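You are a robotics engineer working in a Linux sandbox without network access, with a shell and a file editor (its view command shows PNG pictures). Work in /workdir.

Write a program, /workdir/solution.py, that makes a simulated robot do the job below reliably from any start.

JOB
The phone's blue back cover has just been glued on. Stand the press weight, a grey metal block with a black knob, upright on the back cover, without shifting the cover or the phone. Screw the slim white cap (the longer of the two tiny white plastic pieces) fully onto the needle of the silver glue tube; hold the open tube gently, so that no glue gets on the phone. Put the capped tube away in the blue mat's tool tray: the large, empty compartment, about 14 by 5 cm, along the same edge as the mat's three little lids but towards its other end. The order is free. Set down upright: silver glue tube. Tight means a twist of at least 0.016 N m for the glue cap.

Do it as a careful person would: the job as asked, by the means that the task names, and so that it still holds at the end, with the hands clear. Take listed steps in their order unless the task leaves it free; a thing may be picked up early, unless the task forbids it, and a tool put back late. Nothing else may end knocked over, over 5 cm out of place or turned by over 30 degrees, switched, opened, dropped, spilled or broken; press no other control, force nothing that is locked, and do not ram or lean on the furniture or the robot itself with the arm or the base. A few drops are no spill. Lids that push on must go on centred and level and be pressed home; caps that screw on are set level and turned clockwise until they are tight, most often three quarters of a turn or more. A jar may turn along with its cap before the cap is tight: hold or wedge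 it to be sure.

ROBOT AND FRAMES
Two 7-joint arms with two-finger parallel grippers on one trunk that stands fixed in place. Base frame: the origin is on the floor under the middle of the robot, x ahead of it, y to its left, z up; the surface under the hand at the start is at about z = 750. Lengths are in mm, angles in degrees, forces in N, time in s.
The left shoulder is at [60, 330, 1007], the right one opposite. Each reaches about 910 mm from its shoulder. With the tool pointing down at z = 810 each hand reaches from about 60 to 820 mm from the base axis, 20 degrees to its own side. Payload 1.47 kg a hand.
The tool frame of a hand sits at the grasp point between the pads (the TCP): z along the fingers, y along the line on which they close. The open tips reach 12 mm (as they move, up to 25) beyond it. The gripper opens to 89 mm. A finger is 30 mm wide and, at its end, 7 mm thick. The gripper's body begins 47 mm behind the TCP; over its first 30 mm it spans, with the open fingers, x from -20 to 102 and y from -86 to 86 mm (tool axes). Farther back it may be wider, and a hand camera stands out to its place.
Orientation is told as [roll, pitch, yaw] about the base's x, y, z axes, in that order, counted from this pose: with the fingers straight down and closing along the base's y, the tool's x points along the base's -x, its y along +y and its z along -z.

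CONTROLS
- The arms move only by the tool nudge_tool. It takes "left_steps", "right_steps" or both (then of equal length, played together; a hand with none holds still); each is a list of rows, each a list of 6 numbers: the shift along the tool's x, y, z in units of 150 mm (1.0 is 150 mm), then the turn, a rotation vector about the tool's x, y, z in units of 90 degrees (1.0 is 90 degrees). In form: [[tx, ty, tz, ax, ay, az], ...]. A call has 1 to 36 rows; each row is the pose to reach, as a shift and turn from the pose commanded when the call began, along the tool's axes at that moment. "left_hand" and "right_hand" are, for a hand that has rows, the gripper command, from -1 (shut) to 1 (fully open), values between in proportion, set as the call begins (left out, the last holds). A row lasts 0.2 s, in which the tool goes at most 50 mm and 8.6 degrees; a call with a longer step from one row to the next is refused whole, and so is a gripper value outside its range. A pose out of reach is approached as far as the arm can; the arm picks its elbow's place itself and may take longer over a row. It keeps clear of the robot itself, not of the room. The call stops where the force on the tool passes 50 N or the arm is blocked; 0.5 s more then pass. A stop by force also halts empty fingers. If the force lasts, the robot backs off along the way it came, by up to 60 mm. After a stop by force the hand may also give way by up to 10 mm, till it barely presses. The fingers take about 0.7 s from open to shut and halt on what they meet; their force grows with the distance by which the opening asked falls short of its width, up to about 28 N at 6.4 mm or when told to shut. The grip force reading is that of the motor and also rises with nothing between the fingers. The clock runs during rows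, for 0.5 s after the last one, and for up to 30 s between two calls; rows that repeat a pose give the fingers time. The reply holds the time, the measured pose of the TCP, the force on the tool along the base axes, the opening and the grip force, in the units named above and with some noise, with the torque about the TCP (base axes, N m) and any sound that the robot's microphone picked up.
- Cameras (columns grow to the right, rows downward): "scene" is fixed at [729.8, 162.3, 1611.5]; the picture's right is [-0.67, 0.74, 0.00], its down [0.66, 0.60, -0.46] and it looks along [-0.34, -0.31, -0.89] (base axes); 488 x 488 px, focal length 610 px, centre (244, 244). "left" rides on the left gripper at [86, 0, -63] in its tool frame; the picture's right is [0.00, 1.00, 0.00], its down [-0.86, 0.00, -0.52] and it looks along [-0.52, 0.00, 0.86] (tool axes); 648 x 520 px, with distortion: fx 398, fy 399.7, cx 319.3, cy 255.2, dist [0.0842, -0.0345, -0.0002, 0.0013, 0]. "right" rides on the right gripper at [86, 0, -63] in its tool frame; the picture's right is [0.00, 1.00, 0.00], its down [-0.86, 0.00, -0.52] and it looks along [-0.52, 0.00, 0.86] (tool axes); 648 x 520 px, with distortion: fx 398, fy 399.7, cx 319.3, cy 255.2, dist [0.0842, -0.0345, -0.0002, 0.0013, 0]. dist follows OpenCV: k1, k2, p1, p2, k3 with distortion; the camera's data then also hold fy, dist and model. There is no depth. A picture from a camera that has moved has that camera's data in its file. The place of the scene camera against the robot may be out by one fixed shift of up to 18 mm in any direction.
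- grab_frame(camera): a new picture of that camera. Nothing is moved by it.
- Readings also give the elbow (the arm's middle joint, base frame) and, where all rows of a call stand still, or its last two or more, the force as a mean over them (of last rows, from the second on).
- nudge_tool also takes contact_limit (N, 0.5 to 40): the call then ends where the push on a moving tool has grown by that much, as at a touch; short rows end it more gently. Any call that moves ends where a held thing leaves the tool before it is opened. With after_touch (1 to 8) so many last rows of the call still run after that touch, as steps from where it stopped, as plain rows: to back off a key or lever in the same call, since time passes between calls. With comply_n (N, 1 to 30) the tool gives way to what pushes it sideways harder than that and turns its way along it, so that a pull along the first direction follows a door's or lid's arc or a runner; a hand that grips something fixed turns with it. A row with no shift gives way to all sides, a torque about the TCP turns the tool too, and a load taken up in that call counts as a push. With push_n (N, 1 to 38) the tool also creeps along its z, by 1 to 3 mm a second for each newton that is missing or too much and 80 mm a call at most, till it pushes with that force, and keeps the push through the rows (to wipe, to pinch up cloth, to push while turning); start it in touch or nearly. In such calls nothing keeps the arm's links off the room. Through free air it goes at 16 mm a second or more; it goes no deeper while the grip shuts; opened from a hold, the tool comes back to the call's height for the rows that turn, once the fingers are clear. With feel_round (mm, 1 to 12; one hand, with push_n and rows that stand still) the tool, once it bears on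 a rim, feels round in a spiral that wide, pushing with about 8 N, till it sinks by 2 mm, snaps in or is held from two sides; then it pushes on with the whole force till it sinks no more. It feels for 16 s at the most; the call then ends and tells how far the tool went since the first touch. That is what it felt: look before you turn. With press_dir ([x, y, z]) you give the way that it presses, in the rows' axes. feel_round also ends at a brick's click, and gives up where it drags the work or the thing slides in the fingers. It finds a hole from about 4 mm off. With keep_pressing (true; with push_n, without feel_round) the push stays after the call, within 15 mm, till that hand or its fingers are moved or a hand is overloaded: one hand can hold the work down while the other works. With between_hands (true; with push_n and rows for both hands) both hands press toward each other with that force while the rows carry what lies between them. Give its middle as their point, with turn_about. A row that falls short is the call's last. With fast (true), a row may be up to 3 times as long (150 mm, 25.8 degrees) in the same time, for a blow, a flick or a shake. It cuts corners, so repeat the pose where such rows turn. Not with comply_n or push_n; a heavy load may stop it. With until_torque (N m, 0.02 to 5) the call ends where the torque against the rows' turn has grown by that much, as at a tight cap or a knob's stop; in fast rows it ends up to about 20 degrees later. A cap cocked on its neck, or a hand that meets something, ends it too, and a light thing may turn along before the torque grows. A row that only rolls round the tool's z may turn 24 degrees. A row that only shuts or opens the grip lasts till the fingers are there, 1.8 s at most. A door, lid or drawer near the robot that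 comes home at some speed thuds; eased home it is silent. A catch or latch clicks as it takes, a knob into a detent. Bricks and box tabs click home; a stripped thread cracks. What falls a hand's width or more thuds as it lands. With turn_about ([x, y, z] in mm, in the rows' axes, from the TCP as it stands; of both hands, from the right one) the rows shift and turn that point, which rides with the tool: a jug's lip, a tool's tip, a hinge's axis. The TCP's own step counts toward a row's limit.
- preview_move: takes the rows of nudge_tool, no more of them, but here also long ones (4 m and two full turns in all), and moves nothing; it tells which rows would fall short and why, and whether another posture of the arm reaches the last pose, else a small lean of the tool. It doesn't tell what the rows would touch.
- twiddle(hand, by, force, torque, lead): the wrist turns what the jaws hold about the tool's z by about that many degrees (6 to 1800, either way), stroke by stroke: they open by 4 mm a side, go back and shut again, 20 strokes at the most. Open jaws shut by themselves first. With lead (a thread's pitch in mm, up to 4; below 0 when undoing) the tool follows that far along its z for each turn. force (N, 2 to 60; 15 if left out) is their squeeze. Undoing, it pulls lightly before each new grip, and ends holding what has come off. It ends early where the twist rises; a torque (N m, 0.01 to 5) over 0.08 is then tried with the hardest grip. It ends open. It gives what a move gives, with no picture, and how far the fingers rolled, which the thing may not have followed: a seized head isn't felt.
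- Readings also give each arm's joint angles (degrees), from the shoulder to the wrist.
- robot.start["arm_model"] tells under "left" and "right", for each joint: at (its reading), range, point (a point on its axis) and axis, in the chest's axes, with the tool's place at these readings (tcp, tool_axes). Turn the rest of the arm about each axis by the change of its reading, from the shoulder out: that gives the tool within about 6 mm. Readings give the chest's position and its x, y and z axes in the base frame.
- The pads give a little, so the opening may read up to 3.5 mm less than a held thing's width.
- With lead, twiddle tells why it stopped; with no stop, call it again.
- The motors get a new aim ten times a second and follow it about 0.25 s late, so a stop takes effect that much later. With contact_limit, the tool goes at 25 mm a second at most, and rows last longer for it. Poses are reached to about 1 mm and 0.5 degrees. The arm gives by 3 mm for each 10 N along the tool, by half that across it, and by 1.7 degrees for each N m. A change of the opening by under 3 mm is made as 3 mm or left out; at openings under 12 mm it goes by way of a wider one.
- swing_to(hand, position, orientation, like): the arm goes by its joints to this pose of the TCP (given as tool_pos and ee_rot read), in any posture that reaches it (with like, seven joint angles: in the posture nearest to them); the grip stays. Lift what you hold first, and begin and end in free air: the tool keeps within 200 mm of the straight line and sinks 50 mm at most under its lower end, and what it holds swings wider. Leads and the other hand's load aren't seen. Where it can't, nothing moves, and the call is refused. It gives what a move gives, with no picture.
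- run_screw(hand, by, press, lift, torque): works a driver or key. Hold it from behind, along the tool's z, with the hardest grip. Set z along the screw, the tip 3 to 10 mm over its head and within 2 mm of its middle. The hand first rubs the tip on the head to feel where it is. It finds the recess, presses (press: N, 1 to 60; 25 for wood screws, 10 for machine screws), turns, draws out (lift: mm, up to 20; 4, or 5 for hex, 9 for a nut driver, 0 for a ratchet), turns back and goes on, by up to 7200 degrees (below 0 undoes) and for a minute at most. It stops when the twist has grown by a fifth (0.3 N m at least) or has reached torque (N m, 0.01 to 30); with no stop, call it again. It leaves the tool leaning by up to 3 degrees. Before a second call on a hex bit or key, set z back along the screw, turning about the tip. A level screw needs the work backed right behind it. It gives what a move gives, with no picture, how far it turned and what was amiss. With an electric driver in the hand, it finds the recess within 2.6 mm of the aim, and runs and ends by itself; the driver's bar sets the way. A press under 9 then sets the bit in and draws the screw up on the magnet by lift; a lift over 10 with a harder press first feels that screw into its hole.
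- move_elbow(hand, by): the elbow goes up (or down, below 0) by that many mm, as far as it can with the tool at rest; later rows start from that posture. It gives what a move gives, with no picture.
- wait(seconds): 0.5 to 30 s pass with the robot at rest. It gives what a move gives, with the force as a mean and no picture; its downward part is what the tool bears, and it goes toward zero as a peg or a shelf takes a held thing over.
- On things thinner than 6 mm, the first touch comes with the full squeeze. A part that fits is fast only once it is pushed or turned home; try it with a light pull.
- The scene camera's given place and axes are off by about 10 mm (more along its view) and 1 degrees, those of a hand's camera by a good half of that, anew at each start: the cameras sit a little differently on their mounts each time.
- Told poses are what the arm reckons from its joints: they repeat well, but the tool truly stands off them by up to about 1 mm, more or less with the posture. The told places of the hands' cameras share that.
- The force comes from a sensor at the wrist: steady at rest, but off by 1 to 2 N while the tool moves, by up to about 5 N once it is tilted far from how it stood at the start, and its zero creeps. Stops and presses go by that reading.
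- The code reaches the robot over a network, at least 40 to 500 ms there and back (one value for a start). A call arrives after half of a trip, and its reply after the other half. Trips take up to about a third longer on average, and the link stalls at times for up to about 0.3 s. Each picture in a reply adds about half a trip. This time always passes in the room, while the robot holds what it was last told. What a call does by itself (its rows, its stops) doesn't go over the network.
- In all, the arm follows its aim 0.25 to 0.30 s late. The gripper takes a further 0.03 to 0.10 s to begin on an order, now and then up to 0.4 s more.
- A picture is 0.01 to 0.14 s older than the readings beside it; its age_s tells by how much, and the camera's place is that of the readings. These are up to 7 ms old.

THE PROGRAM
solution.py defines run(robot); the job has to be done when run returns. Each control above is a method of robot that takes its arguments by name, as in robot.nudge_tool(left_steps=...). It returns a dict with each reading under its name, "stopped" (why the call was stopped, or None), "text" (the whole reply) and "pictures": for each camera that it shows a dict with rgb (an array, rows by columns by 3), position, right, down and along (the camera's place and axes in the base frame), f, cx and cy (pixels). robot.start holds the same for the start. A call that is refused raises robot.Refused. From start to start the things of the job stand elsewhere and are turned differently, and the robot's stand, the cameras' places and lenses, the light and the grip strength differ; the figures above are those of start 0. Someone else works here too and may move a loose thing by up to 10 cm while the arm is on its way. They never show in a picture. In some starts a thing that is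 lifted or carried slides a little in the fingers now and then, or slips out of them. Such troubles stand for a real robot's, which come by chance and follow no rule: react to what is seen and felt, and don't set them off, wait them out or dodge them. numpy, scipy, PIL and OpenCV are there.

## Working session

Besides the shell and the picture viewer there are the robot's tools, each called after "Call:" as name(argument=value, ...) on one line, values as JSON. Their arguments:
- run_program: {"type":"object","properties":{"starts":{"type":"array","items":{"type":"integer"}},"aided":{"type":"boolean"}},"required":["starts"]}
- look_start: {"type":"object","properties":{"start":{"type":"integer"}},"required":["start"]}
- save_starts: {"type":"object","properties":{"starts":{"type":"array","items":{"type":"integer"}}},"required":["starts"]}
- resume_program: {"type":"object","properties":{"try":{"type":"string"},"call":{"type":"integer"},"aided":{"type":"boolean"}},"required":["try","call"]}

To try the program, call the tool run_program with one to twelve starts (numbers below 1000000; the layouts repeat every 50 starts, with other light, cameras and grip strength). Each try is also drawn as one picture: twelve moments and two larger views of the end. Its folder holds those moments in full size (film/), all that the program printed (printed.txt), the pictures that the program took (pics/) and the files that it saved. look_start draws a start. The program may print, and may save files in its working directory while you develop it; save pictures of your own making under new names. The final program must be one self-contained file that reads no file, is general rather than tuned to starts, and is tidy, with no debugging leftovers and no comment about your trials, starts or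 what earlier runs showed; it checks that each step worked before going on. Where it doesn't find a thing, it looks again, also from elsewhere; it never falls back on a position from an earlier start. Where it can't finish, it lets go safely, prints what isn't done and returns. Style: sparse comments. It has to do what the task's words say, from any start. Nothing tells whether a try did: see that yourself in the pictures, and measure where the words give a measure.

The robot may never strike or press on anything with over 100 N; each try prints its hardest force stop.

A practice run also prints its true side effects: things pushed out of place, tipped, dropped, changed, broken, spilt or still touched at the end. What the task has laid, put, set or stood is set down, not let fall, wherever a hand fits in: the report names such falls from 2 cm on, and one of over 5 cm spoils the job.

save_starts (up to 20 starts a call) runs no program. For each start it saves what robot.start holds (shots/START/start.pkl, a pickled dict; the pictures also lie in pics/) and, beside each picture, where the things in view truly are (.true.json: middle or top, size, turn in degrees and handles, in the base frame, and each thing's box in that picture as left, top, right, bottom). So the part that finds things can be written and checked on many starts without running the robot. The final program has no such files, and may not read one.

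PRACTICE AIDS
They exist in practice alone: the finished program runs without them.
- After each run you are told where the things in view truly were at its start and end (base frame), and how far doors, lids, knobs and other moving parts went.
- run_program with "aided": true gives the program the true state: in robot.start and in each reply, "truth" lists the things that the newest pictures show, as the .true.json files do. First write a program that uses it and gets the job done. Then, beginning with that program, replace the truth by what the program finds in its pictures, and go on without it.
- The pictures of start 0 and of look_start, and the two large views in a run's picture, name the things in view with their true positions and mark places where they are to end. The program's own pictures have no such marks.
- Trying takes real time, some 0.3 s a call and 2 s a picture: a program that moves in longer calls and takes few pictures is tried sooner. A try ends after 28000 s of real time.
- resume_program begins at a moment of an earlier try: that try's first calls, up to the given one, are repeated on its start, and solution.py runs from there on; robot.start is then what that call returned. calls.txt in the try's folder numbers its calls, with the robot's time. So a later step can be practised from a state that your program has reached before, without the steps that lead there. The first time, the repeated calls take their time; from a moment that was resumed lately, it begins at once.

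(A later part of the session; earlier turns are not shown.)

Call:
run_program(starts=[0,31], aided=true)

```text
start 0: the program ran to its end; ended at 265 s after 165 calls; force stops 0; side effects: none; picture: runs/036_start0/film.png
truly, at the start (base frame, mm): press weight middle [718.0, -95.0, 776.0], turned 63.0 degrees; phone back cover middle [484.0, 25.0, 762.0], turned -90.0 degrees; glue tube middle [501.0, -112.0, 766.0], turned 171.0 degrees; mat tool tray top [622.0, -137.0, 753.0], turned -90.0 degrees; glue cap middle [483.0, 139.0, 757.0], turned -175.0 degrees; paste jar lid middle [423.0, 300.0, 769.0], turned -90.0 degrees; stained wipe middle [458.0, 271.0, 754.0], its own corners [[463.0, 239.0, 750.0], [457.0, 232.0, 751.0], [450.0, 239.0, 752.0], [450.0, 248.0, 753.0]], 31% lying open; solder paste jar middle [423.0, 300.0, 760.0], turned -90.0 degrees; holder thumb screw middle [546.0, 282.0, 772.0], turned to 0.0 degrees (shut 0.0, open 360.0); opened phone middle [484.0, 25.0, 757.0], turned -83.0 degrees; screwdriver swivel cap middle [455.0, -286.0, 759.0], turned to 0.0 degrees (shut 0.0, open 360.0); dispensing tip middle [593.0, 151.0, 756.0], turned -144.0 degrees; holder backstop middle [546.0, 282.0, 760.0], slid to 0.0 (shut 0.0, open 20.0); metal opening pick middle [585.0, 105.0, 755.0], turned -90.0 degrees; sensor ribbon middle [462.0, -18.0, 762.0]; precision screwdriver middle [520.0, -297.0, 757.0], turned 81.0 degrees
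truly, at the end (base frame, mm): press weight middle [482.0, 23.0, 788.0], turned 92.0 degrees; phone back cover middle [484.0, 25.0, 762.0], turned -90.0 degrees; glue tube middle [620.0, -137.0, 806.0], turned -89.0 degrees; mat tool tray top [623.0, -137.0, 753.0], turned -90.0 degrees; paste jar lid middle [423.0, 300.0, 769.0], turned -90.0 degrees; solder paste jar middle [423.0, 300.0, 760.0], turned -90.0 degrees; screwdriver swivel cap middle [455.0, -286.0, 759.0], turned to 0.0 degrees (shut 0.0, open 360.0); stained wipe middle [458.0, 271.0, 754.0], its own corners [[463.0, 239.0, 750.0], [457.0, 232.0, 751.0], [450.0, 239.0, 752.0], [450.0, 248.0, 753.0]], 31% lying open; precision screwdriver middle [520.0, -297.0, 757.0], turned 81.0 degrees; battery charger middle [533.0, -497.0, 758.0], turned -90.0 degrees; charger switch middle [506.0, -549.0, 769.0], slid to 0.0 (shut 0.0, open 10.0); circuit board holder middle [589.0, 275.0, 760.0], turned -102.0 degrees; glue cap middle [620.0, -137.0, 850.0], turned 0.0 degrees; spare battery middle [650.0, -495.0, 752.0], turned -87.0 degrees; dispensing tip middle [593.0, 151.0, 756.0], turned -144.0 degrees; left mat lid middle [635.0, 158.0, 759.0], turned to -0.0 degrees (shut 0.0, open 150.0)
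truly, parts that move: holder thumb screw turns from 0 (shut) to 360 (open) degrees: 0 at the start, 0 to 0 on the way, 0 at the end; screwdriver swivel cap turns from 0 (shut) to 360 (open) degrees: 0 at the start, 0 to 0 on the way, 0 at the end; holder backstop slides from 0 (shut) to 20 (open) mm: 0 at the start, 0 to 0 on the way, 0 at the end; stripper switch slides from 0 (shut) to 8 (open) mm: 0 at the start, 0 to 0 on the way, 0 at the end; sprung holder jaw slides from 0 (shut) to 24 (open) mm: -0 at the start, -0 to -0 on the way, -0 at the end; charger switch slides from 0 (shut) to 10 (open) mm: 0 at the start, 0 to 0 on the way, 0 at the end; right mat lid turns from 0 (shut) to 150 (open) degrees: -0 at the start, -0 to -0 on the way, -0 at the end; middle mat lid turns from 0 (shut) to 150 (open) degrees: -0 at the start, -0 to -0 on the way, -0 at the end
place_weight: the weight is not where it was looked for

start 31: the program ran to its end; ended at 285 s after 157 calls; force stops 0; side effects: none; picture: runs/036_start31/film.png
truly, at the start (base frame, mm): press weight middle [869.0, 41.0, 776.0], turned 7.0 degrees; phone back cover middle [484.0, 25.0, 762.0], turned -90.0 degrees; glue tube middle [501.0, -112.0, 766.0], turned 171.0 degrees; mat tool tray top [622.0, -137.0, 753.0], turned -90.0 degrees; paste jar lid middle [423.0, 300.0, 769.0], turned -90.0 degrees; glue cap middle [483.0, 139.0, 757.0], turned -175.0 degrees; stained wipe middle [458.0, 271.0, 754.0], its own corners [[463.0, 239.0, 750.0], [457.0, 232.0, 751.0], [450.0, 239.0, 752.0], [450.0, 248.0, 753.0]], 31% lying open; solder paste jar middle [423.0, 300.0, 760.0], turned -90.0 degrees; holder thumb screw middle [546.0, 282.0, 772.0], turned to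 0.0 degrees (shut 0.0, open 360.0); holder backstop middle [546.0, 282.0, 760.0], slid to 0.0 (shut 0.0, open 20.0); dispensing tip middle [593.0, 151.0, 756.0], turned -144.0 degrees; opened phone middle [484.0, 25.0, 757.0], turned -83.0 degrees; sprung holder jaw middle [592.0, 272.0, 762.0], slid to -0.0 (shut 0.0, open 24.0); metal opening pick middle [585.0, 105.0, 755.0], turned -90.0 degrees; circuit board holder middle [589.0, 275.0, 760.0], turned -102.0 degrees; screwdriver swivel cap middle [455.0, -286.0, 759.0], turned to 0.0 degrees (shut 0.0, open 360.0)
truly, at the end (base frame, mm): press weight middle [483.0, 23.0, 788.0], turned 100.0 degrees; phone back cover middle [484.0, 25.0, 762.0], turned -90.0 degrees; glue tube middle [621.0, -135.0, 806.0], turned -90.0 degrees; mat tool tray top [623.0, -137.0, 753.0], turned -90.0 degrees; paste jar lid middle [423.0, 300.0, 769.0], turned -90.0 degrees; solder paste jar middle [423.0, 300.0, 760.0], turned -90.0 degrees; screwdriver swivel cap middle [455.0, -286.0, 759.0], turned to 0.0 degrees (shut 0.0, open 360.0); stained wipe middle [458.0, 271.0, 754.0], its own corners [[463.0, 239.0, 750.0], [457.0, 232.0, 751.0], [450.0, 239.0, 752.0], [450.0, 248.0, 753.0]], 31% lying open; precision screwdriver middle [520.0, -297.0, 757.0], turned 81.0 degrees; battery charger middle [533.0, -497.0, 758.0], turned -90.0 degrees; charger switch middle [506.0, -549.0, 769.0], slid to 0.0 (shut 0.0, open 10.0); circuit board holder middle [589.0, 275.0, 760.0], turned -102.0 degrees; glue stripper motor middle [651.0, 366.0, 774.0], turned 22.0 degrees; glue cap middle [621.0, -135.0, 850.0], turned 0.0 degrees; stripper rod middle [678.0, 299.0, 773.0], turned to 0.0 degrees (shut 0.0, open 360.0); spare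 battery middle [650.0, -495.0, 752.0], turned -87.0 degrees
truly, parts that move: holder thumb screw turns from 0 (shut) to 360 (open) degrees: 0 at the start, 0 to 0 on the way, 0 at the end; holder backstop slides from 0 (shut) to 20 (open) mm: 0 at the start, 0 to 0 on the way, 0 at the end; sprung holder jaw slides from 0 (shut) to 24 (open) mm: -0 at the start, -0 to -0 on the way, -0 at the end; screwdriver swivel cap turns from 0 (shut) to 360 (open) degrees: 0 at the start, 0 to 0 on the way, 0 at the end; right mat lid turns from 0 (shut) to 150 (open) degrees: -0 at the start, -0 to -0 on the way, -0 at the end; middle mat lid turns from 0 (shut) to 150 (open) degrees: -0 at the start, -0 to -0 on the way, -0 at the end; left mat lid turns from 0 (shut) to 150 (open) degrees: -0 at the start, -0 to -0 on the way, -0 at the end; stripper rod turns from 0 (shut) to 360 (open) degrees: 0 at the start, 0 to 0 on the way, 0 at the end
```

```bash
cd /workdir && ls && ls runs | tail -8 && wc -l src/*.py dev/harness.py && cat dev/build.sh && cat src/a_core.py
```

```text
__pycache__
dev
final.py
pics
runs
shots
solution.py
src
start0
032_start35
032_start7
033_start31
034_start33
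035_start0
035_start2
036_start0
036_start31
  290 src/a_core.py
  161 src/b_vision.py
  351 src/c_job.py
   58 dev/harness.py
  860 total
cd /workdir; cat src/a_core.py src/b_vision.py src/c_job.py > final.py
if [ "$1" = final ]; then cp final.py solution.py; else cat final.py dev/harness.py > solution.py; fi; python3 -m py_compile solution.py && wc -l solution.py
"""Caps the glue tube, stands it in the mat's tool tray and stands the press weight on the phone's back cover."""
from collections import Counter, namedtuple
from contextlib import suppress

import cv2
import numpy as np
from scipy.ndimage import map_coordinates
from scipy.optimize import least_squares
from scipy.spatial.transform import Rotation

TABLE_Z, MAT_Z, COVER_Z, CLEAR_Z = 750.0, 753.0, 763.0, 975.0
UP = np.array([0.0, 0.0, 1.0])
OPEN = 88.8
FINGER_TIP, FINGER_HALF_WIDTH = 24.0, 15.0
HAND_BOXES = np.array([[[-15, -30, -47], [15, 30, 24]], [[-22, -86, -85], [45, 86, -47]],
                       [[45, -45, -100], [105, 45, -47]], [[-50, -50, -330], [50, 50, -85]]])
CAMERA_PLACE = np.array([86.0, 0.0, -63.3])
CAMERA_AXES = np.array([[0, 1, 0], [-0.856, 0, -0.517], [-0.517, 0, 0.856]]).T

Spot = namedtuple("Spot", "name place angle score")


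class Trouble(Exception):
    """A step did not work out."""


def require(condition, complaint):
    if not condition:
        raise Trouble(complaint)


def direction(angle):
    return np.array([np.cos(np.radians(angle)), np.sin(np.radians(angle)), 0.0])


def bearing(vector):
    return np.degrees(np.arctan2(vector[1], vector[0]))


def wrap(angle, period=360.0):
    return (angle + period / 2) % period - period / 2


def at_height(point, z):
    return np.array([point[0], point[1], z], float)


def gap(a, b):
    return float(np.hypot(a[0] - b[0], a[1] - b[1]))


def tool_axes(roll, pitch, yaw):
    return Rotation.from_euler("xyz", [roll, pitch, yaw], degrees=True).as_matrix() @ np.diag([-1.0, 1.0, -1.0])


def attitude(heading, lean):
    """Tool axes with the camera towards `heading` and the fingers leaning that way by `lean`."""
    return tool_axes(0, lean, heading - 180)


def fingers_below(lean):
    """How far the fingers' lowest corner lies under the TCP."""
    return FINGER_TIP * np.cos(np.radians(lean)) + FINGER_HALF_WIDTH * abs(np.sin(np.radians(lean)))


def clearance(poses, points):
    """The least distance between the points and the hand in these poses."""
    local = np.array([(points - place) @ axes for place, axes in poses])[..., None, :]
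    return np.linalg.norm(local - local.clip(HAND_BOXES[:, 0], HAND_BOXES[:, 1]), axis=-1).min()


def ease(count):
    return (1 - np.cos(np.pi * np.arange(1, count + 1) / count)) / 2


class View:
    """A picture with the pose and lens of its camera."""

    def __init__(self, picture, origin=None, axes=None):
        self.rgb = np.asarray(picture["rgb"])
        self.origin = np.array(picture["position"], float) if origin is None else origin
        self.axes = np.array([picture[k] for k in ("right", "down", "along")]).T if axes is None else axes
        self.focal = np.array([picture["f"], picture.get("fy", picture["f"])])
        self.centre = np.array([picture["cx"], picture["cy"]])
        self.dist = picture.get("dist", [0.0] * 5)
        self.features = {}

    def project(self, points):
        local = (points - self.origin) @ self.axes
        x, y = np.moveaxis(local[..., :2] / np.maximum(local[..., 2:], 1.0), -1, 0)
        k1, k2, p1, p2, k3 = self.dist
        r2 = np.minimum(x * x + y * y, 1.5)
        scale = 1 + r2 * (k1 + r2 * (k2 + r2 * k3))
        bent = [x * scale + 2 * p1 * x * y + p2 * (r2 + 2 * x * x), y * scale + p1 * (r2 + 2 * y * y) + 2 * p2 * x * y]
        return np.stack(bent, -1) * self.focal + self.centre


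# Outline of a fully open finger in the tool frame: tip, back, pad's end, pad's far edge.
FINGER_EDGES = np.array([[[15.2, 47.0, 9.8], [15.2, 50.1, 9.8]], [[15.2, 51.5, 7.8], [15.2, 51.5, -6.2]],
                         [[-11, 44.3, 10.5], [10, 44.3, 10.5]], [[-14.7, 44.3, 6.5], [-14.7, 44.3, -19.5]]])


def fit_mount(picture):
    """The hand camera's true place and axes in the tool frame, from how the open fingers appear."""
    def mount(error):
        return CAMERA_PLACE + error[:3], CAMERA_AXES @ Rotation.from_rotvec(error[3:], degrees=True).as_matrix()

    nominal = View(picture, CAMERA_PLACE, CAMERA_AXES)
    edges = np.concatenate([FINGER_EDGES, FINGER_EDGES * [1, -1, 1]])
    points = np.linspace(edges[:, 0], edges[:, 1], 10, axis=1).reshape(-1, 3)
    ends = nominal.project(edges)
    normals = (ends[:, 1] - ends[:, 0])[:, ::-1] * [1, -1]
    inside = nominal.project(np.array([[0, 47, -8.0]] * 4 + [[0, -47, -8.0]] * 4))
    normals *= (np.sign(((ends[:, 0] - inside) * normals).sum(1)) / np.linalg.norm(normals, axis=1))[:, None]
    normals = np.repeat(normals, 10, axis=0)
    light = cv2.GaussianBlur(nominal.rgb.max(2).astype(np.float32), (0, 0), 0.7)

    def sample(pixels, order):
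        return map_coordinates(light, [pixels[..., 1], pixels[..., 0]], order=order, mode="nearest", prefilter=False)

    shifts = np.stack(np.meshgrid(*[np.arange(-21, 22, 1.5)] * 3), -1).reshape(-1, 3)
    pixels = nominal.project(points - shifts[:, None])
    contrast = np.log((sample(pixels + 3.5 * normals, 0) + 15) / (sample(pixels - 3.5 * normals, 0) + 15))
    error = np.r_[shifts[contrast.clip(-0.3, 0.5).mean(1).argmax()], 0, 0, 0]
    for reach in (6, 3):
        steps = np.arange(-reach, reach, 0.1)
        pixels = View(picture, *mount(error)).project(points)
        slope = np.gradient(sample(pixels[:, None] + normals[:, None] * steps[:, None], 3), axis=1)
        seen, clear = pixels + normals * steps[slope.argmax(1)][:, None], slope.max(1) > 0.5

        def misfit(trial):
            off = ((View(picture, *mount(trial)).project(points) - seen) * normals).sum(1)
            return np.r_[off * clear / 0.5, trial[3:] / 0.3]

        fit = least_squares(misfit, error, loss="cauchy")
        error = fit.x
    return mount(error) if (clear & (abs(fit.fun[:-3]) < 2)).mean() > 0.55 else None


class Hand:
    """One arm, moved by place, heading and lean from its measured pose."""

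    def __init__(self, robot, side, readings):
        self.robot, self.side, self.readings = robot, side, readings
        self.sign = 1 if side == "left" else -1
        self.shoulder = np.array([60.0, 330.0 * self.sign, 1007.0])
        self.mount = None

    def reading(self, name):
        return np.array(self.readings[f"{self.side}_{name}"], float)

    place = property(lambda self: self.reading("tool_pos"))
    axes = property(lambda self: tool_axes(*self.reading("ee_rot")))
    width = property(lambda self: float(self.reading("width")))
    squeeze = property(lambda self: float(self.reading("finger_force")))
    holds = property(lambda self: self.width > 3 and self.squeeze > 2.5)

    @property
    def heading(self):
        return self.unwrap(bearing(self.axes[:, 1]) + 90, self.place)

    @property
    def lean(self):
        return np.degrees(np.arctan2(self.axes[:, 2] @ direction(self.heading), -self.axes[2, 2]))

    def outward(self, place):
        return bearing(place - self.shoulder)

    def unwrap(self, heading, place):
        """The same heading, counted from the middle of the wrist's range."""
        return self.outward(place) + wrap(heading - self.outward(place))

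    def call(self, control, **arguments):
        try:
            reply = getattr(self.robot, control)(**arguments)
        except self.robot.Refused as refusal:
            raise Trouble(f"{control} was refused: {refusal}") from refusal
        self.readings.update(reply)
        return reply

    def send(self, rows, grip=None, **options):
        """Plays rows; returns why they were stopped, or None."""
        options[f"{self.side}_steps"] = np.array(rows, float).tolist()
        if grip is not None:
            options[f"{self.side}_hand"] = float(np.clip(2 * grip / OPEN - 1, -1, 1))
        reply = self.call("nudge_tool", **options)
        if "out of reach" in reply["text"]:
            # Makes the pose that was reached the commanded one again.
            self.call("swing_to", hand=self.side, position=(self.place + 5 * UP).tolist(),
                      orientation=self.reading("ee_rot").tolist(), like=self.reading("joint angles").tolist())
            raise Trouble(f"a pose is out of the {self.side} arm's reach")
        require("left the tool" not in (reply["stopped"] or ""), f"the {self.side} hand lost what it held")
        return reply["stopped"]

    def rows(self, poses):
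        place, axes = self.place, self.axes
        return [np.r_[axes.T @ (p - place) / 150, Rotation.from_matrix(axes.T @ a).as_rotvec(degrees=True) / 90]
                for p, a in poses]

    def reaches(self, poses):
        rows = np.array(self.rows(poses[::-1][::len(poses) // 30 + 1][::-1])).tolist()
        return "fall short" not in self.call("preview_move", **{f"{self.side}_steps": rows})["text"]

    def follow(self, poses, grip=None):
        for first in range(0, len(poses), 23):
            stopped = self.send(self.rows(poses[first:first + 23]), grip)
            require(not stopped, f"the {self.side} hand was stopped: {stopped}")

    def path(self, *stations, step=40.0):
        """Poses along straight legs through stations of place, heading and lean; None keeps the last value."""
        start, poses = np.r_[self.place, self.heading, self.lean], []
        for place, heading, lean in stations:
            end = np.r_[place, start[3] if heading is None else self.unwrap(heading, place), start[4] if lean is None else lean]
            change = end - start
            count = int(1.6 * max(np.linalg.norm(change[:3]) / step, np.linalg.norm(change[3:]) / 7.5)) + 1
            poses += [(pose[:3], attitude(*pose[3:])) for pose in start + change * ease(count)[:, None]]
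            start = end
        return poses

    def move(self, place, heading=None, lean=None, grip=None, step=40.0):
        self.follow(self.path((place, heading, lean), step=step), grip)

    def settle(self, place, heading=None, lean=None):
        for _ in range(4):
            self.move(place, heading, lean, step=10)
            if gap(self.place, place) < 0.4:
                return

    def rise(self):
        if self.place[2] < CLEAR_Z - 30:
            self.move(at_height(self.place, CLEAR_Z))

    def travel(self, place, heading, lean, grip=OPEN):
        """Takes the empty hand up, across into a posture with room for the wrist, and down."""
        self.rise()
        outward = self.outward(place)
        self.call("swing_to", hand=self.side, position=at_height(place, max(place[2], CLEAR_Z)).tolist(),
                  orientation=[0.0, float(lean), float(wrap(heading - 180))],
                  like=[float(a) for a in (-self.sign * outward, 20, 0, 100, 0, 70, self.sign * wrap(heading - outward))])
        self.move(place, heading, lean, grip)

    def feel(self, place, limit, step=4.0):
        """Goes straight to a place; returns True if it touched something on the way."""
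        count = min(int(np.linalg.norm(place - self.place) / step) + 1, 36)
        poses = [(p, self.axes) for p in np.linspace(self.place, place, count + 1)[1:]]
        return bool(self.send(self.rows(poses), contact_limit=limit))

    def roll(self, angle, step=23.0, **options):
        """Turns about the tool's z: clockwise, seen from above, for a positive angle."""
        turns = np.linspace(0, angle, int(abs(angle) / step) + 2)[1:]
        return self.send([[0, 0, 0, 0, 0, turn / 90] for turn in turns], **options)

    def grip(self, width):
        self.send([[0.0] * 6] * 2, width)

    def let_go(self):
        """Sets down what it still holds, and withdraws."""
        if self.holds:
            with suppress(Trouble):
                self.move(self.place + 8 * UP, step=8)
                self.feel(self.place - 140 * UP, 1.5)
        if self.place[2] < CLEAR_Z - 30:
            self.grip(self.width + 18)
            self.rise()

    def picture(self):
        return self.call("grab_frame", camera=self.side)["pictures"][self.side]

    def look(self):
        return View(self.picture(), self.place + self.axes @ self.mount[0], self.axes @ self.mount[1])

    def look_at(self, point, distance, heading=None, lean=45):
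        heading = self.outward(point) if heading is None else heading
        self.travel(point - attitude(heading, lean) @ (CAMERA_PLACE + distance * CAMERA_AXES[:, 2]), heading, lean)
        return self.look()

    def park(self):
        home = np.array([400.0, 380.0 * self.sign, 1000.0])
        if np.linalg.norm(self.place - home) > 10:
            self.travel(home, -90 * self.sign, 0)

    def calibrate(self, backdrop):
        """Finds how the camera sits on the hand, with the fingers seen against a bright backdrop."""
        for shift in ([0, 0, -30], [-40, 30, 0], [30, -40, -50], [70, 0, 0]):
            with suppress(Trouble):
                self.travel(at_height(backdrop, CLEAR_Z) + shift, 0, 50)
                self.mount = fit_mount(self.picture())
            if self.mount:
                return
        raise Trouble(f"the {self.side} camera does not show the fingers clearly")
```

```bash
cd /workdir && cat src/b_vision.py
```

```text
MAT_SIZE, COVER_SIZE, TRAY_SIZE = np.array([460.0, 300.0]), np.array([155.0, 72.0]), np.array([136.0, 45.0])
TUBE_LENGTH, TUBE_RADIUS, NOZZLE_Z, CAP_SEAT = 106.0, 13.2, 91.0, 86.0
CAP_LENGTH, CAP_RADIUS, THREAD = 26.0, 4.3, 540.0
KNOB_Z = 46.0


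def rod(*rings):
    """A convex solid along x, from rings of station, half width and, if it differs, half thickness."""
    turn = np.radians(np.arange(0, 360, 15))
    return np.concatenate([np.c_[np.full(turn.size, r[0]), r[1] * np.cos(turn), r[-1] * np.sin(turn)] for r in rings])


def block(length, width, bottom, top):
    return np.array([[x * length / 2, y * width / 2, z] for x in (-1, 1) for y in (-1, 1) for z in (bottom, top)])


def lying(solids, radius=TUBE_RADIUS):
    return [solid + radius * UP for solid in solids]


def standing(solids, foot=-TUBE_LENGTH / 2):
    return [solid[:, [1, 2, 0]] - foot * UP for solid in solids]


# The tube's back is flat: its rolled tail lies 8 mm off the needle's axis.
BODY = [np.r_[rod((-42, 20, 2)) - 8 * UP, rod((25, 13.4))], rod((-21, 5.3), (21, 5.3))[:, [1, 0, 2]] - [47.5, 0, 8]]
SHOULDER = [rod((25, 13.4), (30, 4.5))]
NOZZLE = [rod((31, 3.6), (38, 3.4), (45, 1.3))]
CAP = [rod((-13, 3.2), (-12, 3.9), (8, 4.1)), rod((5, 4.0), (10, 4.9), (13, 4.9))]
FITTED_CAP = [solid * [-1, 1, 1] + [46, 0, 0] for solid in CAP]
KNOB = standing([rod((40, 12.2), (48, 12.2), (52, 9))], 0)

# A cue is a colour feature, the solids that stand out in it, and the width of the rim they are compared with.
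Model = namedtuple("Model", "cues cell period least")
MODELS = {
    "mat": Model([("blue", [block(*MAT_SIZE, 0, 0)], 30)], 8.0, 180, 0.5),
    "cover": Model([("not blue", [block(158, 76, -3, 0)], 12)], 4.0, 180, 0.6),
    "weight": Model([("grey", [block(80, 48, 0, 24)] + KNOB, 8), ("dark", KNOB, 7)], 2.5, 180, 0.58),
    "cap": Model([("pale", lying(CAP + [rod((13, 0.2), (21, 0.2))], CAP_RADIUS), 4)], 1.2, 360, 0.8),
    "mouth": Model([("pale", [rod((-10, 4), (-7, 4.1), (-3, 4.9), (0, 4.9))], 3)], 0.8, 360, 0.5),
    "nozzle": Model([("purple", [NOZZLE[0] - [38, 0, 0]], 3.5)], 0.8, 360, 0.5),
    "lying open tube": Model([("pale", lying(BODY + SHOULDER), 7), ("purple", lying(NOZZLE), 5)], 2.0, 360, 0.55),
    "lying capped tube": Model([("pale", lying(BODY + SHOULDER), 7), ("pale", lying(FITTED_CAP), 4)], 2.0, 360, 0.6),
    "standing open tube": Model([("metal", standing(BODY), 6), ("pale", standing(SHOULDER), 4),
                                 ("purple", standing(NOZZLE), 4)], 1.5, 360, 0.56),
    "standing capped tube": Model([("metal", standing(BODY), 6), ("pale", standing(SHOULDER + FITTED_CAP), 4),
                                   ("light", standing(FITTED_CAP), 4)], 1.5, 360, 0.55),
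}
LYING = ["lying open tube", "lying capped tube"]
STANDING = ["standing open tube", "standing capped tube"]


def feature(view, name):
    red, green, blue = np.moveaxis(view.rgb.astype(np.float32), -1, 0)
    low, high = view.rgb.min(2).astype(np.float32), view.rgb.max(2).astype(np.float32)
    tint = np.maximum(np.minimum(green, blue) - red, 0)
    return {"pale": lambda: low / (high + 60),
            "grey": lambda: np.maximum((low + 10) / (high + 10), 0.45),
            "metal": lambda: np.minimum(3 * low / (high + 60), 0.6) * np.clip(5 * (blue + 5) / (red + 5) - 3, 0, 1),
            "light": lambda: low / 255,
            "dark": lambda: -np.log(high + 20) / 2,
            "purple": lambda: np.clip(2 * (np.minimum(red, blue) - green) / (high + 20), 0, 0.5),
            "blue": lambda: np.minimum(tint / (high + 20), 0.5),
            "not blue": lambda: -tint / 200}[name]()


def flatten(view, name, centre, frame, half, cell):
    """A feature of the picture, laid onto the plane through `centre` that the frame's x and y span."""
    if name not in view.features:
        view.features[name] = feature(view, name)
    blur = 0.4 * cell * view.focal[0] / np.linalg.norm(centre - view.origin)
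    steps = np.arange(-half, half + 1) * cell
    pixels = view.project(centre + steps[None, :, None] * frame[:, 0] + steps[:, None, None] * frame[:, 1])
    return cv2.remap(cv2.GaussianBlur(view.features[name], (0, 0), blur), pixels.astype(np.float32), None,
                     cv2.INTER_LINEAR, borderMode=cv2.BORDER_REPLICATE)


def compare(view, cue, place, frame, angles, span, cell):
    """How well one cue fits, for each angle and each shift of up to `span` cells."""
    name, solids, rim = cue
    level = np.mean([np.concatenate(solids)[:, 2].min(), np.concatenate(solids)[:, 2].max()])
    eye = frame.T @ (view.origin - place)
    drop = max(eye[2] - level, 1.0)
    outlines = []
    for angle in angles:
        turned = [solid @ Rotation.from_euler("z", angle, degrees=True).as_matrix().T - eye for solid in solids]
        outlines.append([(eye + rays * drop / np.maximum(-rays[:, 2:], drop / 2))[:, :2] / cell for rays in turned])
    half = int(max(abs(points).max() for outline in outlines for points in outline) + rim / cell) + 2
    seen = flatten(view, name, place + level * frame[:, 2], frame, half + span, cell)
    scores = []
    for outline in outlines:
        drawn = np.zeros((2 * half + 1,) * 2, np.uint8)
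        for points in outline:
            cv2.fillConvexPoly(drawn, cv2.convexHull(np.round((points + half) * 16).astype(np.int32)), 255, cv2.LINE_AA, 4)
        mask = (cv2.distanceTransform((drawn < 128).astype(np.uint8), cv2.DIST_L2, 3) <= rim / cell).astype(np.float32)
        shape = (drawn - np.float32(drawn[mask > 0].mean())) * mask
        product, total, power = (cv2.matchTemplate(a, b, cv2.TM_CCORR) for a, b in ((seen, shape), (seen, mask), (seen**2, mask)))
        spread = np.maximum(power - total**2 / mask.sum(), 0) + mask.sum() * 0.04**2
        scores.append(product / np.sqrt(spread * (shape**2).sum()))
    return np.array(scores)


def best_fits(view, name, place, frame, angles, reach, cell, count=1):
    span = int(np.ceil(reach / cell))
    scores = np.mean([compare(view, cue, place, frame, angles, span, cell) for cue in MODELS[name].cues], 0)
    for _ in range(count):
        turn, row, column = np.unravel_index(scores.argmax(), scores.shape)
        yield Spot(name, place + frame[:, :2] @ [column - span, row - span] * cell, angles[turn], float(scores.max()))
        scores[:, max(row - 8, 0):row + 9, max(column - 8, 0):column + 9] = -1


def fit(view, name, near, reach, angle=None, frame=np.eye(3)):
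    """The best pose of a model within reach of a place, on the plane through it, coarse to fine."""
    model = MODELS[name]
    angles = np.arange(0.0, model.period, 10) if angle is None else angle + np.arange(-10.0, 11, 10)
    spots = best_fits(view, name, near, frame, angles, reach, model.cell, 4 if reach > 20 * model.cell else 1)
    for cell, turns in ((model.cell / 2, np.arange(-9, 10, 3)), (model.cell / 5, np.arange(-3, 4))):
        spots = [best(next(best_fits(view, name, s.place, frame, s.angle + turns, 6 * cell, cell)) for s in spots)]
    return spots[0]


def best(spots):
    return max(spots, key=lambda spot: spot.score)


def trusted(spot, share=1.0):
    require(spot.score >= share * MODELS[spot.name].least, f"the {spot.name} is not where it was looked for")
    return spot


def sight(view, name, near, reach, angle):
    """A point on the ray to an upright part, found on the vertical plane that faces the camera."""
    towards = direction(bearing(view.origin - near))
    return trusted(fit(view, name, near, reach, angle, np.array([np.cross(UP, towards), UP, towards]).T)).place


def crossing(views, points):
    """Where, seen from above, the rays from two cameras to these points cross."""
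    normals = np.array([direction(bearing(point - view.origin) + 90) for view, point in zip(views, points)])
    return at_height(np.linalg.solve(normals[:, :2], (normals * points).sum(1)), points[0][2])


def held_tube(view, name, pinch, height, heading):
    """How far the top of a tube, pinched at this height, leans along `heading`, and which way its tail runs."""
    def trial(tilt, angle, slide, cell):
        frame = Rotation.from_rotvec(tilt * direction(heading + 90), degrees=True).as_matrix()
        return next(best_fits(view, name, pinch - frame @ UP * (height + slide), frame, [angle], 5, cell))

    rough = [(tilt, heading + side) for tilt in np.arange(-20.0, 21, 2) for side in (-90, 90)]
    tilt, angle = max(rough, key=lambda pose: trial(*pose, 0, 0.8).score)
    fine = [(tilt + more, angle, slide) for more in np.arange(-2.5, 2.6, 0.5) for slide in (-6, -3, 0, 3, 6)]
    return max(fine, key=lambda pose: trial(*pose, 0.35).score)[:2]


def tray_side(view, mat):
    """The mat's angle, such that the edge with the compartments lies to the left of its direction."""
    frame = Rotation.from_euler("z", mat.angle, degrees=True).as_matrix()
    edges = np.hypot(*np.gradient(flatten(view, "dark", mat.place, frame, 140, 1.0)))
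    return wrap(mat.angle + 180 * (edges[:60].mean() > edges[-60:].mean()))
```

```bash
cd /workdir && cat src/c_job.py
```

```text
# Places on the mat, from its middle: along its length towards the tray's end, and across towards the tray's edge.
TRAY = (106.0, 112.0)
WORK_SPOTS = [(145.0, across) for across in (-50.0, -20.0, 10.0, 35.0)]
PLAIN_PATCH = (-165.0, -95.0)
LOOKOUTS = [(100.0, -10.0), (-140.0, -10.0), (60.0, 240.0), (-180.0, 240.0), (290.0, 180.0)]

TUBE_GRIP_AT, TUBE_LEAN, CAP_LEAN = 20.0, -12.0, 45.0
# The standing tube rocks over if it is let go leaning back, so it is set down leaning a little to its front.
FRONT_LEAN = 0.6
TRIES = 5


def inside(spot, size, point):
    offset = point - spot.place
    return (abs(np.array([offset @ direction(spot.angle), offset @ direction(spot.angle + 90)])) < size / 2).all()


class Job:
    def __init__(self, robot):
        readings = dict(robot.start)
        self.left, self.right = Hand(robot, "left", readings), Hand(robot, "right", readings)
        self.mat = self.cover = self.tube = None
        self.turned = 0.0
        self.tight = self.weighted = self.stowed = self.checked = False

    def on_mat(self, along, across):
        return self.mat.place + along * direction(self.mat.angle) + across * direction(self.mat.angle + 90)

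    def grounded(self, point):
        for spot, size in ((self.cover, COVER_SIZE), (self.mat, MAT_SIZE)):
            if spot and inside(spot, size, point):
                return at_height(point, spot.place[2])
        return at_height(point, TABLE_Z)

    def find(self, view, names, near, reach):
        spots = [fit(view, name, at_height(near, MAT_Z), reach) for name in names]
        spot = best(s for s in spots if s.name not in LYING or not inside(self.cover, COVER_SIZE, s.place))
        for _ in range(2):
            if self.grounded(spot.place)[2] != spot.place[2]:
                spot = fit(view, spot.name, self.grounded(spot.place), 12, spot.angle)
        return trusted(spot)

    def seek(self, hand, names, first):
        """Looks over the table part by part, and checks from closer by what it finds."""
        for lookout in LOOKOUTS[first:] + LOOKOUTS[:first]:
            with suppress(Trouble):
                point = self.on_mat(*lookout)
                rough = self.find(hand.look_at(point, 430), names, point, 280)
                return self.find(hand.look_at(rough.place, 280), names, rough.place, 110)
        raise Trouble(f"the {names[0].split()[-1]} is nowhere to be seen")

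    def confirm(self, hand, spot, slack):
        now = trusted(fit(hand.look(), spot.name, spot.place, 2 * slack, spot.angle), 0.8)
        require(gap(now.place, spot.place) < slack, f"the {spot.name} has been moved")
        return now

    def survey(self):
        self.left.park()
        self.right.park()
        scene = View(self.right.call("grab_frame", camera="scene")["pictures"]["scene"])
        ahead = np.array([500.0, 0.0, MAT_Z])
        rough = fit(scene, "mat", ahead, 400)
        centre = rough.place if rough.score > MODELS["mat"].least else ahead
        for hand in (self.left, self.right):
            hand.calibrate(centre + [70, 0, 0])
            self.left.park()
        for shift in ([-25, 0, 0], [40, -120, 0], [40, 120, 0]):
            with suppress(Trouble):
                view = self.right.look_at(centre + shift, 430, heading=0, lean=31)
                mat = trusted(fit(view, "mat", centre, 200))
                self.cover = trusted(fit(view, "cover", at_height(mat.place, COVER_Z), 150))
                self.mat = mat._replace(angle=tray_side(view, mat))
                return
        raise Trouble("the mat and the phone are nowhere to be seen")

    def find_tube(self):
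        self.tube = self.seek(self.right, LYING + STANDING, 0)

    def pinch_tube(self, heading):
        """Takes the lying tube by the round end of its body, only as firmly as needed to lift it."""
        hand, tube = self.right, self.tube
        grasp = tube.place + TUBE_GRIP_AT * direction(tube.angle) + (fingers_below(TUBE_LEAN) + 1.5) * UP
        hand.travel(grasp + 40 * UP, heading, TUBE_LEAN, 46)
        self.confirm(hand, tube, 8)
        hand.feel(grasp, 3)
        require(hand.place[2] < grasp[2] + 9, "the fingers do not get down beside the tube")
        self.confirm(hand, tube, 9)
        width = 29.3
        for _ in range(4):
            hand.grip(width)
            if 5.0 < hand.squeeze < 9.5:
                return
            width += np.clip((hand.squeeze - 7) / 3, -1.5, 1.5)
            hand.grip(38)
        raise Trouble("the tube is not held gently")

    def stand_tube(self):
        hand, tube = self.right, self.tube
        self.pinch_tube(tube.angle)
        tail = tube.place - TUBE_LENGTH / 2 * direction(tube.angle) + TUBE_RADIUS * UP
        held = hand.axes.T @ (tail - hand.place)
        spot = min((self.on_mat(*s) for s in WORK_SPOTS), key=lambda p: abs(p[0] - 490))
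        start, heading = hand.heading, hand.unwrap(self.mat.angle + 180, spot)
        poses = [(hand.place + lift * UP, hand.axes) for lift in (2, 6, 10)]
        for tilt in 90 * ease(20 + int(abs(heading - start) / 5)):
            share = 1 - np.cos(np.radians(tilt))
            axes = attitude(start + share * (heading - start), tilt + TUBE_LEAN)
            poses.append((tail + share * (spot - tail) + 10 * UP - axes @ held, axes))
        hand.follow(poses)
        height = TUBE_LENGTH / 2 + TUBE_GRIP_AT
        pinch = hand.axes.T @ (height * UP) + held
        for _ in range(3):
            name = STANDING[LYING.index(tube.name)]
            tilt, angle = held_tube(hand.look(), name, hand.place + hand.axes @ pinch, height, hand.heading)
            excess = tilt - FRONT_LEAN * direction(angle + 90) @ direction(hand.heading)
            if abs(excess) < 1.3:
                break
            hand.move(hand.place, lean=hand.lean + excess)
        require(hand.feel(hand.place - 22 * UP, 1.0, 1.2), "the tube does not touch the mat")
        hand.grip(55)
        self.tube = tube._replace(place=spot)
        self.observe(STANDING)

    def observe(self, names):
        """Looks at the standing tube from the side, with a plain part of the mat behind its tip."""
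        heading = bearing(self.on_mat(*PLAIN_PATCH) - self.tube.place)
        station = self.tube.place - 95 * direction(heading) + CAP_SEAT * UP
        if np.linalg.norm(self.right.place - station) > 8:
            self.right.travel(station, heading, 75, 55)
        self.tube = self.find(self.right.look(), STANDING, self.tube.place, 25)
        require(self.tube.name in names, f"the right camera shows a {self.tube.name}")

    def fetch_cap(self):
        """Picks the cap up by its closed half; returns where its mouth is in the tool frame."""
        def grasp():
            return cap.place - CAP_LENGTH / 2 * direction(cap.angle) + fingers_below(CAP_LEAN) * UP

        hand = self.left
        cap = self.seek(hand, ["cap"], 1)
        hand.travel(grasp() + 25 * UP, cap.angle, CAP_LEAN, 22)
        cap = self.confirm(hand, cap, 6)
        hand.move(grasp() + 4 * UP, cap.angle, step=8)
        hand.feel(grasp() - 5.5 * UP, 1.0, 0.8)
        hand.move(hand.place + 0.8 * UP)
        cap = self.confirm(hand, cap, 3)
        hand.grip(0)
        require(6 < hand.width < 11, "the cap is not between the fingers")
        mouth = cap.place + CAP_LENGTH / 2 * direction(cap.angle) + CAP_RADIUS * UP
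        return hand.axes.T @ (mouth - hand.place) * [1, 0, 1]

    def lower_cap(self, mouth, heading, lean):
        """Sights needle and cap with both cameras and slides the cap on; returns True if it went over the needle."""
        hand, tip = self.left, self.tube.place + TUBE_LENGTH * UP
        hand.move(tip + 22 * UP - attitude(heading, lean) @ mouth, heading, lean, step=20)
        views = [hand.look(), self.right.look()]
        nozzle = crossing(views, [sight(view, "nozzle", self.tube.place + NOZZLE_Z * UP, 10, 90) for view in views])
        eye, between = views[1].origin, hand.axes[:, 1]
        ray = sight(views[1], "mouth", hand.place + hand.axes @ mouth, 8, -90) - eye
        offset = eye + ray * (between @ (hand.place - eye)) / (between @ ray) - hand.place
        above = at_height(nozzle, tip[2]) + 0.5 * direction(self.tube.angle + 90) - offset
        hand.settle(above + 9 * UP)
        if not hand.feel(above - 14 * UP, 1.0, 2.5):
            hand.feel(above - 26 * UP, 1.2, 0.8)
        return hand.place[2] < above[2] - 10

    def cap_tube(self):
        hand, heading, lean = self.left, self.mat.angle - 90, CAP_LEAN - 93
        self.observe(STANDING[:1])
        mouth = self.fetch_cap()
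        source = (hand.place + 35 * UP, hand.heading, CAP_LEAN)
        beside_phone = self.cover.place + 75 * direction(self.mat.angle + 90) + 55 * UP
        before_tube = self.tube.place - 70 * direction(self.mat.angle) + 155 * UP
        try:
            hand.follow(hand.path(source, (beside_phone, None, None), (before_tube, heading, lean), step=30))
            self.observe(STANDING[:1])
            require(any(self.lower_cap(mouth, heading, lean) for _ in range(3)), "the cap does not go over the needle")
        except Trouble:
            if hand.holds:
                hand.follow(hand.path((at_height(hand.place, before_tube[2] + 20), None, None),
                                      (source[0] + 80 * UP, *source[1:]), source))
            raise
        hand.grip(26)
        hand.move(hand.place + 25 * direction(heading) + 45 * UP, step=15)
        hand.move(at_height(hand.place - 150 * direction(self.mat.angle), CLEAR_Z), lean=0)
        hand.park()
        self.observe(STANDING[1:])

    def check_weight(self):
        view = self.right.look_at(self.cover.place, 300)
        self.cover = trusted(fit(view, "cover", self.cover.place, 110))
        weight = fit(view, "weight", self.cover.place, 30)
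        self.weighted = weight.score > MODELS["weight"].least and inside(self.cover, np.array([50, 20]), weight.place)

    def carry_path(self, hand, weight, lean):
        """A way onto the cover for the gripped weight, turning it along the cover as far as reach and the tube allow."""
        side = direction(self.cover.angle + 90)
        side *= np.sign(side @ (weight.place - self.cover.place))
        turn = wrap(self.cover.angle - weight.angle, 180)
        knob = hand.axes.T @ (weight.place + KNOB_Z * UP - hand.place)
        tube = self.tube.place + np.arange(0, 113, 16)[:, None] * UP if self.tube and self.tube.name in STANDING else None
        for end in hand.heading + np.array([turn, turn - 180 * np.sign(turn), 0.7 * turn, 0.35 * turn, 0]):
            over = self.cover.place + (KNOB_Z + 14) * UP - attitude(end, lean) @ knob
            poses = hand.path((at_height(hand.place, over[2]), None, None), (over + 90 * side, end, lean),
                              (over, end, lean), step=20)
            if (tube is None or clearance(poses + [(over - 14 * UP, poses[-1][1])], tube) > 15) and hand.reaches(poses):
                return poses
        raise Trouble("there is no way for the weight onto the cover")

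    def place_weight(self):
        self.check_weight()
        if self.weighted:
            return
        weight = self.seek(self.right, ["weight"], 2)
        hand = min((self.left, self.right), key=lambda h: gap(h.shoulder, weight.place))
        if hand is self.left:
            self.right.park()
        heading = hand.outward(weight.place)
        lean = np.clip((gap(hand.shoulder, weight.place) - 650) / 4, 15, 60)
        reach = KNOB_Z * UP - attitude(heading, lean) @ [0, 0, 15]
        hand.travel(weight.place + reach + 35 * UP, heading, lean, 50)
        weight = self.confirm(hand, weight, 8)
        require(not hand.feel(weight.place + reach, 4), "the fingers do not get down beside the knob")
        weight = self.confirm(hand, weight, 6)
        poses = self.carry_path(hand, weight, lean)
        hand.grip(0)
        require(18 < hand.width < 28, "the knob is not between the fingers")
        hand.follow(poses)
        require(hand.feel(hand.place - 24 * UP, 2.5, 0.8), "the weight does not touch the cover")
        hand.move(hand.place - 1.5 * UP)
        hand.grip(50)
        hand.rise()
        self.left.park()
        self.check_weight()
        require(self.weighted, "the weight is not on the cover")

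    def take_cap(self, heading):
        """Grips the standing tube's cap from above, after sighting it from two sides; returns the grasp."""
        hand, tube = self.right, self.tube
        top = (CAP_SEAT + CAP_LENGTH) * UP
        hand.travel(tube.place + top + 55 * UP, heading - 90, 0)
        views = [hand.look()]
        hand.roll(-90)
        views.append(hand.look())
        place = crossing(views, [self.find(view, [tube.name], tube.place, 10).place for view in views])
        place += 0.6 * direction(tube.angle + 90)
        hand.move(place + top + 32 * UP, heading, 0, 24)
        require(not hand.feel(place + top + 8 * UP, 1.0), "the fingers do not get down beside the cap")
        hand.settle(place + top + 8 * UP, heading, 0)
        require(gap(self.find(hand.look(), [tube.name], place, 10).place, place) < 5, "the tube has been moved")
        self.close_on_cap()
        return place + top + 8 * UP

    def close_on_cap(self):
        self.right.grip(0)
        require(6 < self.right.width < 11, "the cap is not between the fingers")

    def tighten(self):
        """Screws the cap down while pressing the tube onto the mat, which keeps it from turning along.

        Ends holding the cap, and returns the way the tube's front faces in the tool frame.
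        """
        hand = self.right
        first = hand.outward(self.tube.place) + 135
        grasp = self.take_cap(first)
        # The last stroke ends with the pads parallel to the tube's tail, so that the tube cannot tip between them.
        last = 120 + wrap(first - self.tube.angle - 120, 180)
        stalls = 0
        while self.turned < THREAD + 400 and stalls < 6:
            before, ahead = hand.heading, THREAD - self.turned
            stroke = min(ahead - last, 200) if ahead > last + 15 else max(ahead, 0) + 45
            push = 6 if ahead > -20 else 10
            stopped = hand.roll(stroke, 12, push_n=push, until_torque=0.03)
            self.turned += before - hand.heading
            stalls = stalls + 1 if stopped else 0
            if stopped and (self.turned > THREAD - 30 or stalls > 2):
                front = hand.axes.T @ direction(self.tube.angle + 90)
                hand.roll(np.clip(THREAD + 12 - self.turned, 6, 42), 4, push_n=push)
                self.tight = True
                require(self.turned < THREAD + 40, "the tube may have turned along with its cap")
                return front
            hand.move(hand.place + 4 * UP, lean=0)
            hand.grip(22)
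            hand.settle(grasp, lean=0)
            hand.roll(hand.heading - first)
            hand.settle(grasp, lean=0)
            self.close_on_cap()
        raise Trouble("the cap does not get tight")

    def stow(self):
        hand, tray = self.right, self.mat._replace(place=self.on_mat(*TRAY))
        self.observe(STANDING[1:])
        if self.tight:
            self.take_cap(hand.outward(tray.place) + wrap(self.tube.angle - hand.outward(tray.place), 180))
            front = hand.axes.T @ direction(self.tube.angle + 90)
        else:
            front = self.tighten()
        hand.move(hand.place + 23 * UP, step=8)
        heading = hand.outward(tray.place) + wrap(tray.angle - hand.outward(tray.place), 180)
        hand.move(at_height(tray.place, hand.place[2]), heading, 0, step=25)
        leaning = Rotation.from_rotvec(FRONT_LEAN * np.cross(UP, hand.axes @ front), degrees=True).as_matrix()
        hand.follow([(hand.place - 6 * UP, leaning @ attitude(heading, 0))] * 2)
        require(hand.feel(hand.place - 22 * UP, 1.0, 0.8), "the tube does not touch the tray")
        hand.grip(30)
        hand.move(hand.place + 50 * UP, step=12)
        self.tube = self.find(hand.look(), STANDING[1:], tray.place, 15)
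        self.stowed = True

    def check(self):
        """A last look at both results, once the hand is away from them."""
        tray = self.mat._replace(place=self.on_mat(*TRAY))
        self.check_weight()
        self.stowed = False
        self.tube = self.find(self.right.look_at(tray.place + 50 * UP, 230, lean=0), LYING + STANDING, tray.place, 60)
        self.stowed = self.tube.name == STANDING[1] and inside(tray, TRAY_SIZE, self.tube.place)
        self.checked = self.stowed and self.weighted

    def wanted(self):
        if not self.mat:
            return [self.survey]
        state = self.tube and self.tube.name
        return [step for step, due in ((self.find_tube, not state), (self.stand_tube, state in LYING),
                                       (self.cap_tube, state == STANDING[0]), (self.place_weight, not self.weighted),
                                       (self.stow, state == STANDING[1] and not self.stowed),
                                       (self.check, self.stowed and self.weighted and not self.checked)) if due]

    def attempt(self, step):
        try:
            step()
        except Trouble as trouble:
            print(f"{step.__name__}: {trouble}")
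            for undo in (self.left.let_go, self.right.let_go, self.left.park):
                with suppress(Trouble):
                    undo()
            if step != self.place_weight:
                self.tube = None


def run(robot):
    job, tries = Job(robot), Counter()
    while steps := [step for step in job.wanted() if tries[step] < (3 * TRIES if step == job.find_tube else TRIES)]:
        tries[steps[0]] += 1
        job.attempt(steps[0])
    for hand in (job.left, job.right):
        with suppress(Trouble):
            hand.park()
    for done, task in ((job.weighted, "the weight is not on the cover"), (job.tight, "the cap is not tight on the tube"),
                       (job.stowed, "the tube is not standing in the tray")):
        if not done:
            print(f"Not done: {task}.")
```

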